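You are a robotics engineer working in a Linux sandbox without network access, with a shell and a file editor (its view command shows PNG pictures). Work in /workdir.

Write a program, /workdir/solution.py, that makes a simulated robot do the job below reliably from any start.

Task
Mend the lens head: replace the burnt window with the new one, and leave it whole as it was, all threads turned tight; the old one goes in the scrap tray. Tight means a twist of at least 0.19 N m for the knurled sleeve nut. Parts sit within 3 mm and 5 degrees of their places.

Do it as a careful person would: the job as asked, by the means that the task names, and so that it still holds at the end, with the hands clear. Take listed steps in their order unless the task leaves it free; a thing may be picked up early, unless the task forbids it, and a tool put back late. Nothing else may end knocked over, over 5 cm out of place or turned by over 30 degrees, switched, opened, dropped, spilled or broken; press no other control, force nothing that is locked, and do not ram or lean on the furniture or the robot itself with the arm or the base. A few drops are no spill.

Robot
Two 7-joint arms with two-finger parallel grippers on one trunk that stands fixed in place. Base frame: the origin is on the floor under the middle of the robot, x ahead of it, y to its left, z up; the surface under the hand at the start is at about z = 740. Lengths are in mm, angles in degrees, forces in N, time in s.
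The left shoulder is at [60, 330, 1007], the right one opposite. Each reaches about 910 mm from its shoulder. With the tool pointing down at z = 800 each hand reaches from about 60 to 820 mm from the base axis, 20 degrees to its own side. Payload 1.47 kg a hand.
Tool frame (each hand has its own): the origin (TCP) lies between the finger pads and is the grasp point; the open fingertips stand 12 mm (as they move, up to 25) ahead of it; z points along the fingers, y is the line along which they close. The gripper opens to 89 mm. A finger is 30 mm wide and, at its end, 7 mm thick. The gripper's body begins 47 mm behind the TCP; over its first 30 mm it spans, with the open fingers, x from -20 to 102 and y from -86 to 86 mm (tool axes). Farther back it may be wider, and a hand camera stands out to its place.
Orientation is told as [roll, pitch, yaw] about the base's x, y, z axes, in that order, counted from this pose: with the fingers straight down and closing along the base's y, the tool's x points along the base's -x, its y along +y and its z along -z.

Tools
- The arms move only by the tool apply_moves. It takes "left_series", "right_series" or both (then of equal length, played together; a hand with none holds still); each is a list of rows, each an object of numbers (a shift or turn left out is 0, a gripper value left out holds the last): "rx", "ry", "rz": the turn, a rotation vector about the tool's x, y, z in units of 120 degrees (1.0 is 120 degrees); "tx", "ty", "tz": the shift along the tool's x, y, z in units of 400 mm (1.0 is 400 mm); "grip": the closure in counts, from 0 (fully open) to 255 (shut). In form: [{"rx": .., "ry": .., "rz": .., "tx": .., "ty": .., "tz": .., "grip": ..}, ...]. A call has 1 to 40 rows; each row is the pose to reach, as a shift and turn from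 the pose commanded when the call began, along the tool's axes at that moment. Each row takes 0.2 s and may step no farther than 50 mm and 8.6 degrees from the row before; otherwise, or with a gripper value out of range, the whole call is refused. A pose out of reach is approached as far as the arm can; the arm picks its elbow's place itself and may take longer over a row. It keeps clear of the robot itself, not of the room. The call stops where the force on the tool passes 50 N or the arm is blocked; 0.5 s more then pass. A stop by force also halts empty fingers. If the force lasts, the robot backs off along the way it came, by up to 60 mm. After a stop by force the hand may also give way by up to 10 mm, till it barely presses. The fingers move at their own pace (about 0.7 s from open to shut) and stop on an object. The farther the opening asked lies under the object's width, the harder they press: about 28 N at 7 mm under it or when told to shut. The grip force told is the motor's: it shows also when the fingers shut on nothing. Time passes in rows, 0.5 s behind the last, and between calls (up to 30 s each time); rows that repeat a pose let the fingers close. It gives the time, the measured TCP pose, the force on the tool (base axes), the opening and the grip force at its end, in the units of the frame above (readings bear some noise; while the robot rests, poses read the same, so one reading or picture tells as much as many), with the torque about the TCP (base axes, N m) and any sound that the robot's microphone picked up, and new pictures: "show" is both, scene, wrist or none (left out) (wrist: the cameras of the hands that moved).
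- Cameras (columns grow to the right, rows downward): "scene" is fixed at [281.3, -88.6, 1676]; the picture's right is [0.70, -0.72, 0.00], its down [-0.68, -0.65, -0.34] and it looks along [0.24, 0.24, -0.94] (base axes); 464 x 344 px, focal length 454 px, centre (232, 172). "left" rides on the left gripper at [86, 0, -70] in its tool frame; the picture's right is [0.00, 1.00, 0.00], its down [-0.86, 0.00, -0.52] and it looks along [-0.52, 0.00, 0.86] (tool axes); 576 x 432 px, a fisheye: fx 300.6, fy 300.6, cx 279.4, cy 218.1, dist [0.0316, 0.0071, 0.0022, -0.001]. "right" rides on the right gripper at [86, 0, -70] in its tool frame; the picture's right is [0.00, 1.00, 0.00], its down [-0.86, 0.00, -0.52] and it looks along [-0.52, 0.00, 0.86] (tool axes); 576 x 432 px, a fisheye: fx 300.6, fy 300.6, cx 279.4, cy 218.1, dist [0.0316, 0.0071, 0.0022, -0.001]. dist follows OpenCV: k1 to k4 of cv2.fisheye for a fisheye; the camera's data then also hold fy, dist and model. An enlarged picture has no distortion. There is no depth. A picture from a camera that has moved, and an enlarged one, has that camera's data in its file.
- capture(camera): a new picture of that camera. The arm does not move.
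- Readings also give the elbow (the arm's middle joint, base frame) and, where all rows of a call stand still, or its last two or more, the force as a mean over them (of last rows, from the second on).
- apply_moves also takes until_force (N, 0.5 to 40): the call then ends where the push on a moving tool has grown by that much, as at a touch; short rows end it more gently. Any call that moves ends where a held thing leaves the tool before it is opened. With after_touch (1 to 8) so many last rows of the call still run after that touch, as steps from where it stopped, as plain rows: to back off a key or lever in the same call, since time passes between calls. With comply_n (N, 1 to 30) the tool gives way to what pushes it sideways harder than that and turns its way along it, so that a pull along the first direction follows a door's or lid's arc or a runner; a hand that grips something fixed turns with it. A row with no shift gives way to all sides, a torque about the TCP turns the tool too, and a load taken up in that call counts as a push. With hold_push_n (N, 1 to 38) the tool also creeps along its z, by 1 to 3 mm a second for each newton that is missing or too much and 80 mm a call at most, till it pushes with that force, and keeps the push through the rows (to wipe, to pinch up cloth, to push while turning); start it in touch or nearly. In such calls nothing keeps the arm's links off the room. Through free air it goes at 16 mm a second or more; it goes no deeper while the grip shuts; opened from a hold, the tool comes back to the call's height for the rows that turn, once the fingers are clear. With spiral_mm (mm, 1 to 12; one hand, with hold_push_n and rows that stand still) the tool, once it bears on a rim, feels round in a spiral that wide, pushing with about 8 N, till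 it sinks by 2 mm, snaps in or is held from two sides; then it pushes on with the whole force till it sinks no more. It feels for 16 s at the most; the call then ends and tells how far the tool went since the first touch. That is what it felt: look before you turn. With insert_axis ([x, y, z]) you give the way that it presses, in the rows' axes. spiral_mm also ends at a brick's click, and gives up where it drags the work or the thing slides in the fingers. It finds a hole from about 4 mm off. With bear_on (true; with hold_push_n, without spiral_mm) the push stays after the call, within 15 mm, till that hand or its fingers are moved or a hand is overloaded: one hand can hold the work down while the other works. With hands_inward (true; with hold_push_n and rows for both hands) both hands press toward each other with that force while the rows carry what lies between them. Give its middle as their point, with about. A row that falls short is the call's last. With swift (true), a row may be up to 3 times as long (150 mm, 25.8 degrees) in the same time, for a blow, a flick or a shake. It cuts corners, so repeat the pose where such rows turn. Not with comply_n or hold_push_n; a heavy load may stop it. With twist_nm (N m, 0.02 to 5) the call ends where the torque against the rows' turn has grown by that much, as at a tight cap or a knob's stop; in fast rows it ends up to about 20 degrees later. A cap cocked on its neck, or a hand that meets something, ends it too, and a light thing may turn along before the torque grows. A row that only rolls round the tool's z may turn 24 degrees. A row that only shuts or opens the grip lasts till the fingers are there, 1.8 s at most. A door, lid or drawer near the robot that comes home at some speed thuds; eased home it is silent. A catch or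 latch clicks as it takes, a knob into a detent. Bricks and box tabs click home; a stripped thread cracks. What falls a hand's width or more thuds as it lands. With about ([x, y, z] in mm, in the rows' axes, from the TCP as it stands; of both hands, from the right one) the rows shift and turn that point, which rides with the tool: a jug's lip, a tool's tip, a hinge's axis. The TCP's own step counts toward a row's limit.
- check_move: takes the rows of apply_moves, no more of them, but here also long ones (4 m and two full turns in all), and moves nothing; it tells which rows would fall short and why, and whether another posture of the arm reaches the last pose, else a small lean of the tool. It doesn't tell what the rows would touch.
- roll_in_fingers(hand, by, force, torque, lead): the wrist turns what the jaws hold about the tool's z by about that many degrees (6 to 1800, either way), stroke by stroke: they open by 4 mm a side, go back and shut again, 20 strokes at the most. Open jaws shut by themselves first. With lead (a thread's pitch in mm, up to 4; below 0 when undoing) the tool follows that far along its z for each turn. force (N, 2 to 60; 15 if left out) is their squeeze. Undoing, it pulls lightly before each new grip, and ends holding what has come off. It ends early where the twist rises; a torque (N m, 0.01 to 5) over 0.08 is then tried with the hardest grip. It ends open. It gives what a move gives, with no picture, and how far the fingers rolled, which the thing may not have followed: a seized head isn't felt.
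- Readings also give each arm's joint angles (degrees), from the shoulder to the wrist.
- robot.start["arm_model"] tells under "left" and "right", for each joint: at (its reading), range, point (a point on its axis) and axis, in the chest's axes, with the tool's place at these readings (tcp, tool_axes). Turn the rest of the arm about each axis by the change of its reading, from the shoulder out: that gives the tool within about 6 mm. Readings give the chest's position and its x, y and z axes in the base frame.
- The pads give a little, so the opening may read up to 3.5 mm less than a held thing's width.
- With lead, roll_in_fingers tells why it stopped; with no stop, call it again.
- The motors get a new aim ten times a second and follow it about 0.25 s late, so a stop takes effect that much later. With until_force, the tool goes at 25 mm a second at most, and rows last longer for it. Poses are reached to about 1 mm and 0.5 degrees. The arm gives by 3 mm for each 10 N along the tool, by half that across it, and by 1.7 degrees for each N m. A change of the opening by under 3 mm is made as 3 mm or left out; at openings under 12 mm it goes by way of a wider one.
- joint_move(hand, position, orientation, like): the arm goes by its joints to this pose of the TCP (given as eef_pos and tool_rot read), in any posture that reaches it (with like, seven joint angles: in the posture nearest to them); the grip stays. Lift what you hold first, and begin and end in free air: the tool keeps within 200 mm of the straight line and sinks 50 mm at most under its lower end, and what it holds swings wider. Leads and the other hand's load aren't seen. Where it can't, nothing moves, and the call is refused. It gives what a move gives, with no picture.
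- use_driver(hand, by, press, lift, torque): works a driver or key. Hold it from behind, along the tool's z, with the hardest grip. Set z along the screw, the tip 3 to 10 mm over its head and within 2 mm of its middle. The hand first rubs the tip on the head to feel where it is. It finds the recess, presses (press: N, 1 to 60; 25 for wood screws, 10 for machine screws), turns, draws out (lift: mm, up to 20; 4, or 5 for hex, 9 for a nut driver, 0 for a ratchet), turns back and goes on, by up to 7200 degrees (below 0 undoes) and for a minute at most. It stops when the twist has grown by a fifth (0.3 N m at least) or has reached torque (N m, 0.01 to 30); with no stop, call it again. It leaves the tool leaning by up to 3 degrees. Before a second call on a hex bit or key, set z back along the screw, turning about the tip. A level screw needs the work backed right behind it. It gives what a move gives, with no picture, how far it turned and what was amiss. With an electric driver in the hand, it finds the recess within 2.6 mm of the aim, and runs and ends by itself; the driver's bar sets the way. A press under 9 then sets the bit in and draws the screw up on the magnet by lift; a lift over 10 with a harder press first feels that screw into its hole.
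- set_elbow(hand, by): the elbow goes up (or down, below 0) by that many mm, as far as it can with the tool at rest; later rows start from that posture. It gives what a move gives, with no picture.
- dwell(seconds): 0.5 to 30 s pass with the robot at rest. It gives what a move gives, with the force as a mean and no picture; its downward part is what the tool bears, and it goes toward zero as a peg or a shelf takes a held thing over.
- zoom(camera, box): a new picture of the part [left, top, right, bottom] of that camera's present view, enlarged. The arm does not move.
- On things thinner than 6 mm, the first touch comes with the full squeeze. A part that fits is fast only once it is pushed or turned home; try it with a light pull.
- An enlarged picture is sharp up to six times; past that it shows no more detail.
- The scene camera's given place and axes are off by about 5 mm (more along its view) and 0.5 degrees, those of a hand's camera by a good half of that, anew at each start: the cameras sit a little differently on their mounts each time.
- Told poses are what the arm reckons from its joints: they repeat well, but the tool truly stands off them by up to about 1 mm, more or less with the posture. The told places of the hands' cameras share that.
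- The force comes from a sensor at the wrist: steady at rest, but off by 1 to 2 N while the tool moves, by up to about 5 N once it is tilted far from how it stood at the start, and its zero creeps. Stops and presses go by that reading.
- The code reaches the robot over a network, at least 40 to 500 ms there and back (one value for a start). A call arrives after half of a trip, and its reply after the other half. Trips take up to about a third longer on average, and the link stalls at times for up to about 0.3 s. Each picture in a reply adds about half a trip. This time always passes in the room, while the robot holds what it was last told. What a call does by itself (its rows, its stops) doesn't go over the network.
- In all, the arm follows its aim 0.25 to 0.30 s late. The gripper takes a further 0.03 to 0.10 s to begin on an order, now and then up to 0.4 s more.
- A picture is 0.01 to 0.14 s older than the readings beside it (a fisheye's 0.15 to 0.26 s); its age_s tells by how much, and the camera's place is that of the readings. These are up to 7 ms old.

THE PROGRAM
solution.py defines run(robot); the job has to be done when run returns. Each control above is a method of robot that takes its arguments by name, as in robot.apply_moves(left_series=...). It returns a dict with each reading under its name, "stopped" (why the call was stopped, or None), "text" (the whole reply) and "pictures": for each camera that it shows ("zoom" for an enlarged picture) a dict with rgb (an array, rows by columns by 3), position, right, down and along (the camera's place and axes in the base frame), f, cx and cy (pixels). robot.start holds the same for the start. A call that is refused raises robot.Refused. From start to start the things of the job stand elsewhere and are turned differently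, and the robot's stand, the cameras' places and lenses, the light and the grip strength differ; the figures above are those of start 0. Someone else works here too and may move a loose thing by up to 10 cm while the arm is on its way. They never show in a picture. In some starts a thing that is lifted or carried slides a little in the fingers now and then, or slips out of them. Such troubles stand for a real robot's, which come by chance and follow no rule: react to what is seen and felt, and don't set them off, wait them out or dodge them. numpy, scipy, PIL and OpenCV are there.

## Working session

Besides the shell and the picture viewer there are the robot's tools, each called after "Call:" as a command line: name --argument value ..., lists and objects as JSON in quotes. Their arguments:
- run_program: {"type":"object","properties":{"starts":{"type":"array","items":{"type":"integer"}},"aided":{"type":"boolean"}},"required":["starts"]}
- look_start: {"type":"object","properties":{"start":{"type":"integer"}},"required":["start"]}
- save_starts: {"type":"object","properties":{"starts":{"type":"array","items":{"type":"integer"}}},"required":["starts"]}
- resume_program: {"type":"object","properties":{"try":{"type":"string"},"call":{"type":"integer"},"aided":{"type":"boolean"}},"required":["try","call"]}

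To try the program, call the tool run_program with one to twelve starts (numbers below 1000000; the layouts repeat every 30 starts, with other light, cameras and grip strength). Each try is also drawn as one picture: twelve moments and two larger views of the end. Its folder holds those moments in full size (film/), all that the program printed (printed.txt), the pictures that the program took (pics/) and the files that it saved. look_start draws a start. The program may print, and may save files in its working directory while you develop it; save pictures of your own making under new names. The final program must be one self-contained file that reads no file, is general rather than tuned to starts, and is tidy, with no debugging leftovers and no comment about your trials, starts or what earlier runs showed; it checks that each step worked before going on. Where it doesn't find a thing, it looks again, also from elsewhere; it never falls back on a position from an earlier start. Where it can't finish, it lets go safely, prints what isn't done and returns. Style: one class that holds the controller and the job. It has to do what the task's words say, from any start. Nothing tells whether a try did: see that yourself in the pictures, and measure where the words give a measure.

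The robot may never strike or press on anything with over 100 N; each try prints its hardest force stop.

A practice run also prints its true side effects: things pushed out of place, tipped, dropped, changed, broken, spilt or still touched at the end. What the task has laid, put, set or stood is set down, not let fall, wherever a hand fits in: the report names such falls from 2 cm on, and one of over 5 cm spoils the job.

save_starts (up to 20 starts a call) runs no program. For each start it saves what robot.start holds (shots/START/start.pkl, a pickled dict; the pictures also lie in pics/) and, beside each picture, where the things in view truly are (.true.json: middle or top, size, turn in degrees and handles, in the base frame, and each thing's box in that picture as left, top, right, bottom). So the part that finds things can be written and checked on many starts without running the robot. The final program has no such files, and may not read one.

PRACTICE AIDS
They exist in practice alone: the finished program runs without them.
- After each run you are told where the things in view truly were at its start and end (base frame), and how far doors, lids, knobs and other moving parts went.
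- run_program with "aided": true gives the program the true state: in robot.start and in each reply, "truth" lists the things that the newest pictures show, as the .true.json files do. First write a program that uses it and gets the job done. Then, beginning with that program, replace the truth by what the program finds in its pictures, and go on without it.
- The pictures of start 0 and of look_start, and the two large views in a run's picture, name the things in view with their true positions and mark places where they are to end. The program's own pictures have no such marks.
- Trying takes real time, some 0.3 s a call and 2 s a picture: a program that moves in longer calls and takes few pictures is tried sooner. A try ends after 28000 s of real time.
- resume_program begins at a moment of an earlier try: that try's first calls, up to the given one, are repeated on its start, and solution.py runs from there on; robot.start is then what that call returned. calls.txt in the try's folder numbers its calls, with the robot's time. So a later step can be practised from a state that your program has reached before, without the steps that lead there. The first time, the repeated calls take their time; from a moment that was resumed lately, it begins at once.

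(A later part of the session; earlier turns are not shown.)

```bash
cd /workdir; grep -nE "^(> |PRINT|mount|stack)|circle_head|feel_height|uppermost" runs/018_start45/log.txt | cut -c1-230 | head -90
```

```text
1:> empty_hand ()
2:> retire (left)
5:> take_stock ()
17:    < circle_head (right) = 0.3 cpu 1.4
18:    > feel_height (right)
24:    < feel_height  = 750.2 cpu 0.0
33:    < uppermost (view6) = <nut [517.  -20.6 813.5] tilt 0.1 hd 64 m 0.90 err [-0.  -0.6 -1.5] truetilt 0> cpu 0.6
44:stack ('body', 'neck', 'burnt', 'ring', 'nozzle', 'nut') askew None head [517.3 -20.9 750.2] loose (<new [ 491.3 -226.6  750.9] tilt 0.0 hd 42 m 0.94 err [ 0.4 -0.6 -1.1] truetilt 0>) plate 90
45:> unscrew ()
109:> put_by (<ring+nozzle [517.3 -20.9 836.2] tilt 0.0 hd 0 m 0.00>)
157:> scrap ()
169:      < circle_head (left) = 0.1 cpu 0.9
211:> fit_on (new)
242:PRINT Taking stock again: the new window is not where it was
243:> empty_hand ()
246:> take_stock ()
252:    < uppermost (view32) = <neck [518.1 -21.2 809.5] tilt 0.1 hd 157 m 0.89> cpu 0.5
278:stack ('body', 'neck') askew None head [518.4 -21.8 750.2] loose (<burnt [527.6 224.5 754. ] tilt 0.3 hd -51 m 0.89 err [-0.4 -0.6 -2. ] truetilt 0>, <nut [407.8 -23.9 753.1] tilt 0.3 hd 139 m 0.94 err [ 0.8 -0.9  1.1] truetil
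279:> fit_on (new)
324:    < uppermost (view42) = <new [517.6 -20.4 825.3] tilt 0.1 hd 155 m 0.82 err [ 0.6 -0.4  0.3] truetilt 0> cpu 0.6
326:> fit_on (ring)
374:    < uppermost (view47) = <nozzle [517.4 -19.6 850.1] tilt 0.1 hd 51 m 0.85 err [ 0.4 -0.6  0.1] truetilt 0> cpu 0.5
376:> fit_on (nut)
423:    < uppermost (view53) = <nut [517.3 -20.  821.7] tilt 0.1 hd 143 m 0.87 err [ 0.2 -0.   0.7] truetilt 0> cpu 0.7
425:> screw_tight ()
481:    < uppermost (view56) = <nut [518.1 -20.7 815.8] tilt 0.2 hd 138 m 0.86 err [ 1.  -0.7  0.8] truetilt 0> cpu 0.6
552:PRINT Taking stock again: the sleeve nut did not run down tight
553:> empty_hand ()
556:> take_stock ()
562:    < uppermost (view61) = <nozzle [518.1 -21.2 850.3] tilt 0.1 hd -130 m 0.86 err [ 1.1 -1.2  0.3] truetilt 0> cpu 0.6
573:stack ('body', 'neck', 'new', 'ring', 'nozzle') askew None head [518.7 -21.7 750.2] loose (<burnt [527.6 224.5 754. ] tilt 0.3 hd -51 m 0.89 err [-0.4 -0.6 -2. ] truetilt 0>, <nut [408.3 -24.3 753.4] tilt 0.2 hd -165 m 0.96 er
574:> fit_on (nut)
601:PRINT Taking stock again: the right hand was stopped: stopped in row 6 (right hand): the held thing left the tool; the commanded pose is now the measured one
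602:> empty_hand ()
606:> take_stock ()
617:    < uppermost (view66) = <nozzle [517.4 -20.5 850.4] tilt 0.0 hd -167 m 0.87 err [ 0.4 -0.5  0.4] truetilt 0> cpu 2.3
629:stack ('body', 'neck', 'new', 'ring', 'nozzle') askew None head [517.6 -21.1 750.2] loose (<burnt [527.6 224.5 754. ] tilt 0.3 hd -51 m 0.89 err [-0.4 -0.6 -2. ] truetilt 0>, <nut [397.4 -36.2 753.4] tilt 0.1 hd 154 m 0.81 err
630:> fit_on (nut)
675:    < uppermost (view73) = <nut [517.6 -20.3 821.7] tilt 0.1 hd 60 m 0.83 err [ 0.6 -0.3  0.7] truetilt 0> cpu 0.6
677:> screw_tight ()
723:    < uppermost (view76) = <nut [517.  -20.2 815.9] tilt 0.2 hd 100 m 0.85 err [-0.  -0.1  0.9] truetilt 0> cpu 0.6
859:PRINT Taking stock again: the sleeve nut does not come off
860:> empty_hand ()
863:> take_stock ()
870:    < uppermost (view79) = <nut [517.1 -20.9 815.9] tilt 0.2 hd 177 m 0.84 err [ 1.  -0.9  0.9] truetilt 0> cpu 0.6
876:stack ('body', 'neck', 'new', 'ring', 'nozzle', 'nut') askew None head [518.  -21.6 750.2] loose (<burnt [527.6 224.5 754. ] tilt 0.3 hd -51 m 0.89 err [-0.4 -0.6 -2. ] truetilt 0>) plate 86
877:> screw_tight ()
911:    < uppermost (view83) = <nut [516.8 -20.8 815.7] tilt 0.1 hd 155 m 0.85 err [ 0.7 -0.8  0.7] truetilt 0> cpu 0.6
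979:PRINT Taking stock again: the sleeve nut did not run down tight
980:> empty_hand ()
982:> take_stock ()
989:    < uppermost (view88) = <nozzle [517.7 -22.7 850.3] tilt 0.0 hd 165 m 0.90 err [ 1.7 -1.7  0.3] truetilt 0> cpu 0.6
1000:stack ('body', 'neck', 'new', 'ring', 'nozzle') askew None head [517.5 -23.5 750.2] loose (<burnt [527.6 224.5 754. ] tilt 0.3 hd -51 m 0.89 err [-0.4 -0.6 -2. ] truetilt 0>, <nut [407.9  -6.6 753.6] tilt 0.2 hd -180 m 0.96 e
1001:> fit_on (nut)
1067:PRINT Taking stock again: the sleeve nut does not go onto its seat
1068:> empty_hand ()
1080:> take_stock ()
1087:    < uppermost (view105) = <nozzle [516.8 -22.3 850.3] tilt 0.1 hd -164 m 0.86 err [ 0.7 -1.3  0.3] truetilt 0> cpu 0.5
1098:stack ('body', 'neck', 'new', 'ring', 'nozzle') askew None head [517.3 -22.7 750.2] loose (<burnt [527.6 224.5 754. ] tilt 0.3 hd -51 m 0.89 err [-0.4 -0.6 -2. ] truetilt 0>, <nut [407.4  -6.6 753.2] tilt 0.2 hd 143 m 0.96 er
1099:> fit_on (nut)
1161:PRINT Taking stock again: the sleeve nut does not go onto its seat
1162:> empty_hand ()
1174:> take_stock ()
1181:    < uppermost (view118) = <nozzle [516.2 -22.6 849.9] tilt 0.0 hd 10 m 0.87 err [ 0.2 -0.6 -0.1] truetilt 0> cpu 0.6
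1193:stack ('body', 'neck', 'new', 'ring', 'nozzle') askew None head [516.2 -22.9 750.2] loose (<burnt [527.6 224.5 754. ] tilt 0.3 hd -51 m 0.89 err [-0.4 -0.6 -2. ] truetilt 0>, <nut [408.1  -6.5 753.3] tilt 0.2 hd -156 m 0.96 e
1194:> fit_on (nut)
1251:PRINT Taking stock again: the lens head is not where it was
1252:> empty_hand ()
1265:> take_stock ()
1272:    < uppermost (view132) = <nozzle [517.6 -21.4 850.2] tilt 0.3 hd 132 m 0.87 err [ 1.5 -1.3  0.2] truetilt 0> cpu 0.6
1283:stack ('body', 'neck', 'new', 'ring', 'nozzle') askew None head [517.7 -22.6 750.2] loose (<burnt [527.6 224.5 754. ] tilt 0.3 hd -51 m 0.89 err [-0.4 -0.6 -2. ] truetilt 0>, <nut [408.2  -7.1 753.6] tilt 0.2 hd 107 m 0.94 er
1284:> fit_on (nut)
1345:    < uppermost (view143) = <nut [515.3 -21.3 821.5] tilt 0.1 hd 109 m 0.86 err [ 0.3 -0.2  0.5] truetilt 0> cpu 0.7
1347:> screw_tight ()
1393:    < uppermost (view146) = <nut [515.8 -21.1 815.8] tilt 0.1 hd 169 m 0.84 err [ 0.8 -1.   0.8] truetilt 0> cpu 0.7
1457:PRINT Taking stock again: the sleeve nut did not run down tight
1458:> empty_hand ()
1460:> take_stock ()
1467:    < uppermost (view151) = <nozzle [516.6 -21.7 850.5] tilt 0.1 hd -136 m 0.87 err [ 0.6 -0.7  0.5] truetilt 0> cpu 0.6
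1481:stack ('body', 'neck', 'new', 'ring', 'nozzle') askew None head [516.9 -22.2 750.2] loose (<burnt [527.6 224.5 754. ] tilt 0.3 hd -51 m 0.89 err [-0.4 -0.6 -2. ] truetilt 0>, <nut [417.6 -87.  753.2] tilt 0.1 hd 118 m 0.79 er
1482:> fit_on (nut)
1548:PRINT Taking stock again: the sleeve nut does not go onto its seat
1549:> empty_hand ()
1562:> take_stock ()
1569:    < uppermost (view168) = <nozzle [515.3 -22.3 850.4] tilt 0.0 hd 87 m 0.87 err [ 0.4 -1.3  0.4] truetilt 0> cpu 0.6
1580:stack ('body', 'neck', 'new', 'ring', 'nozzle') askew None head [516.2 -22.7 750.2] loose (<burnt [527.6 224.5 754. ] tilt 0.3 hd -51 m 0.89 err [-0.4 -0.6 -2. ] truetilt 0>, <nut [416.6 -88.5 753.3] tilt 0.1 hd 79 m 0.81 err
1581:> fit_on (nut)
1645:PRINT Taking stock again: the sleeve nut does not go onto its seat
1646:> empty_hand ()
1658:> take_stock ()
```

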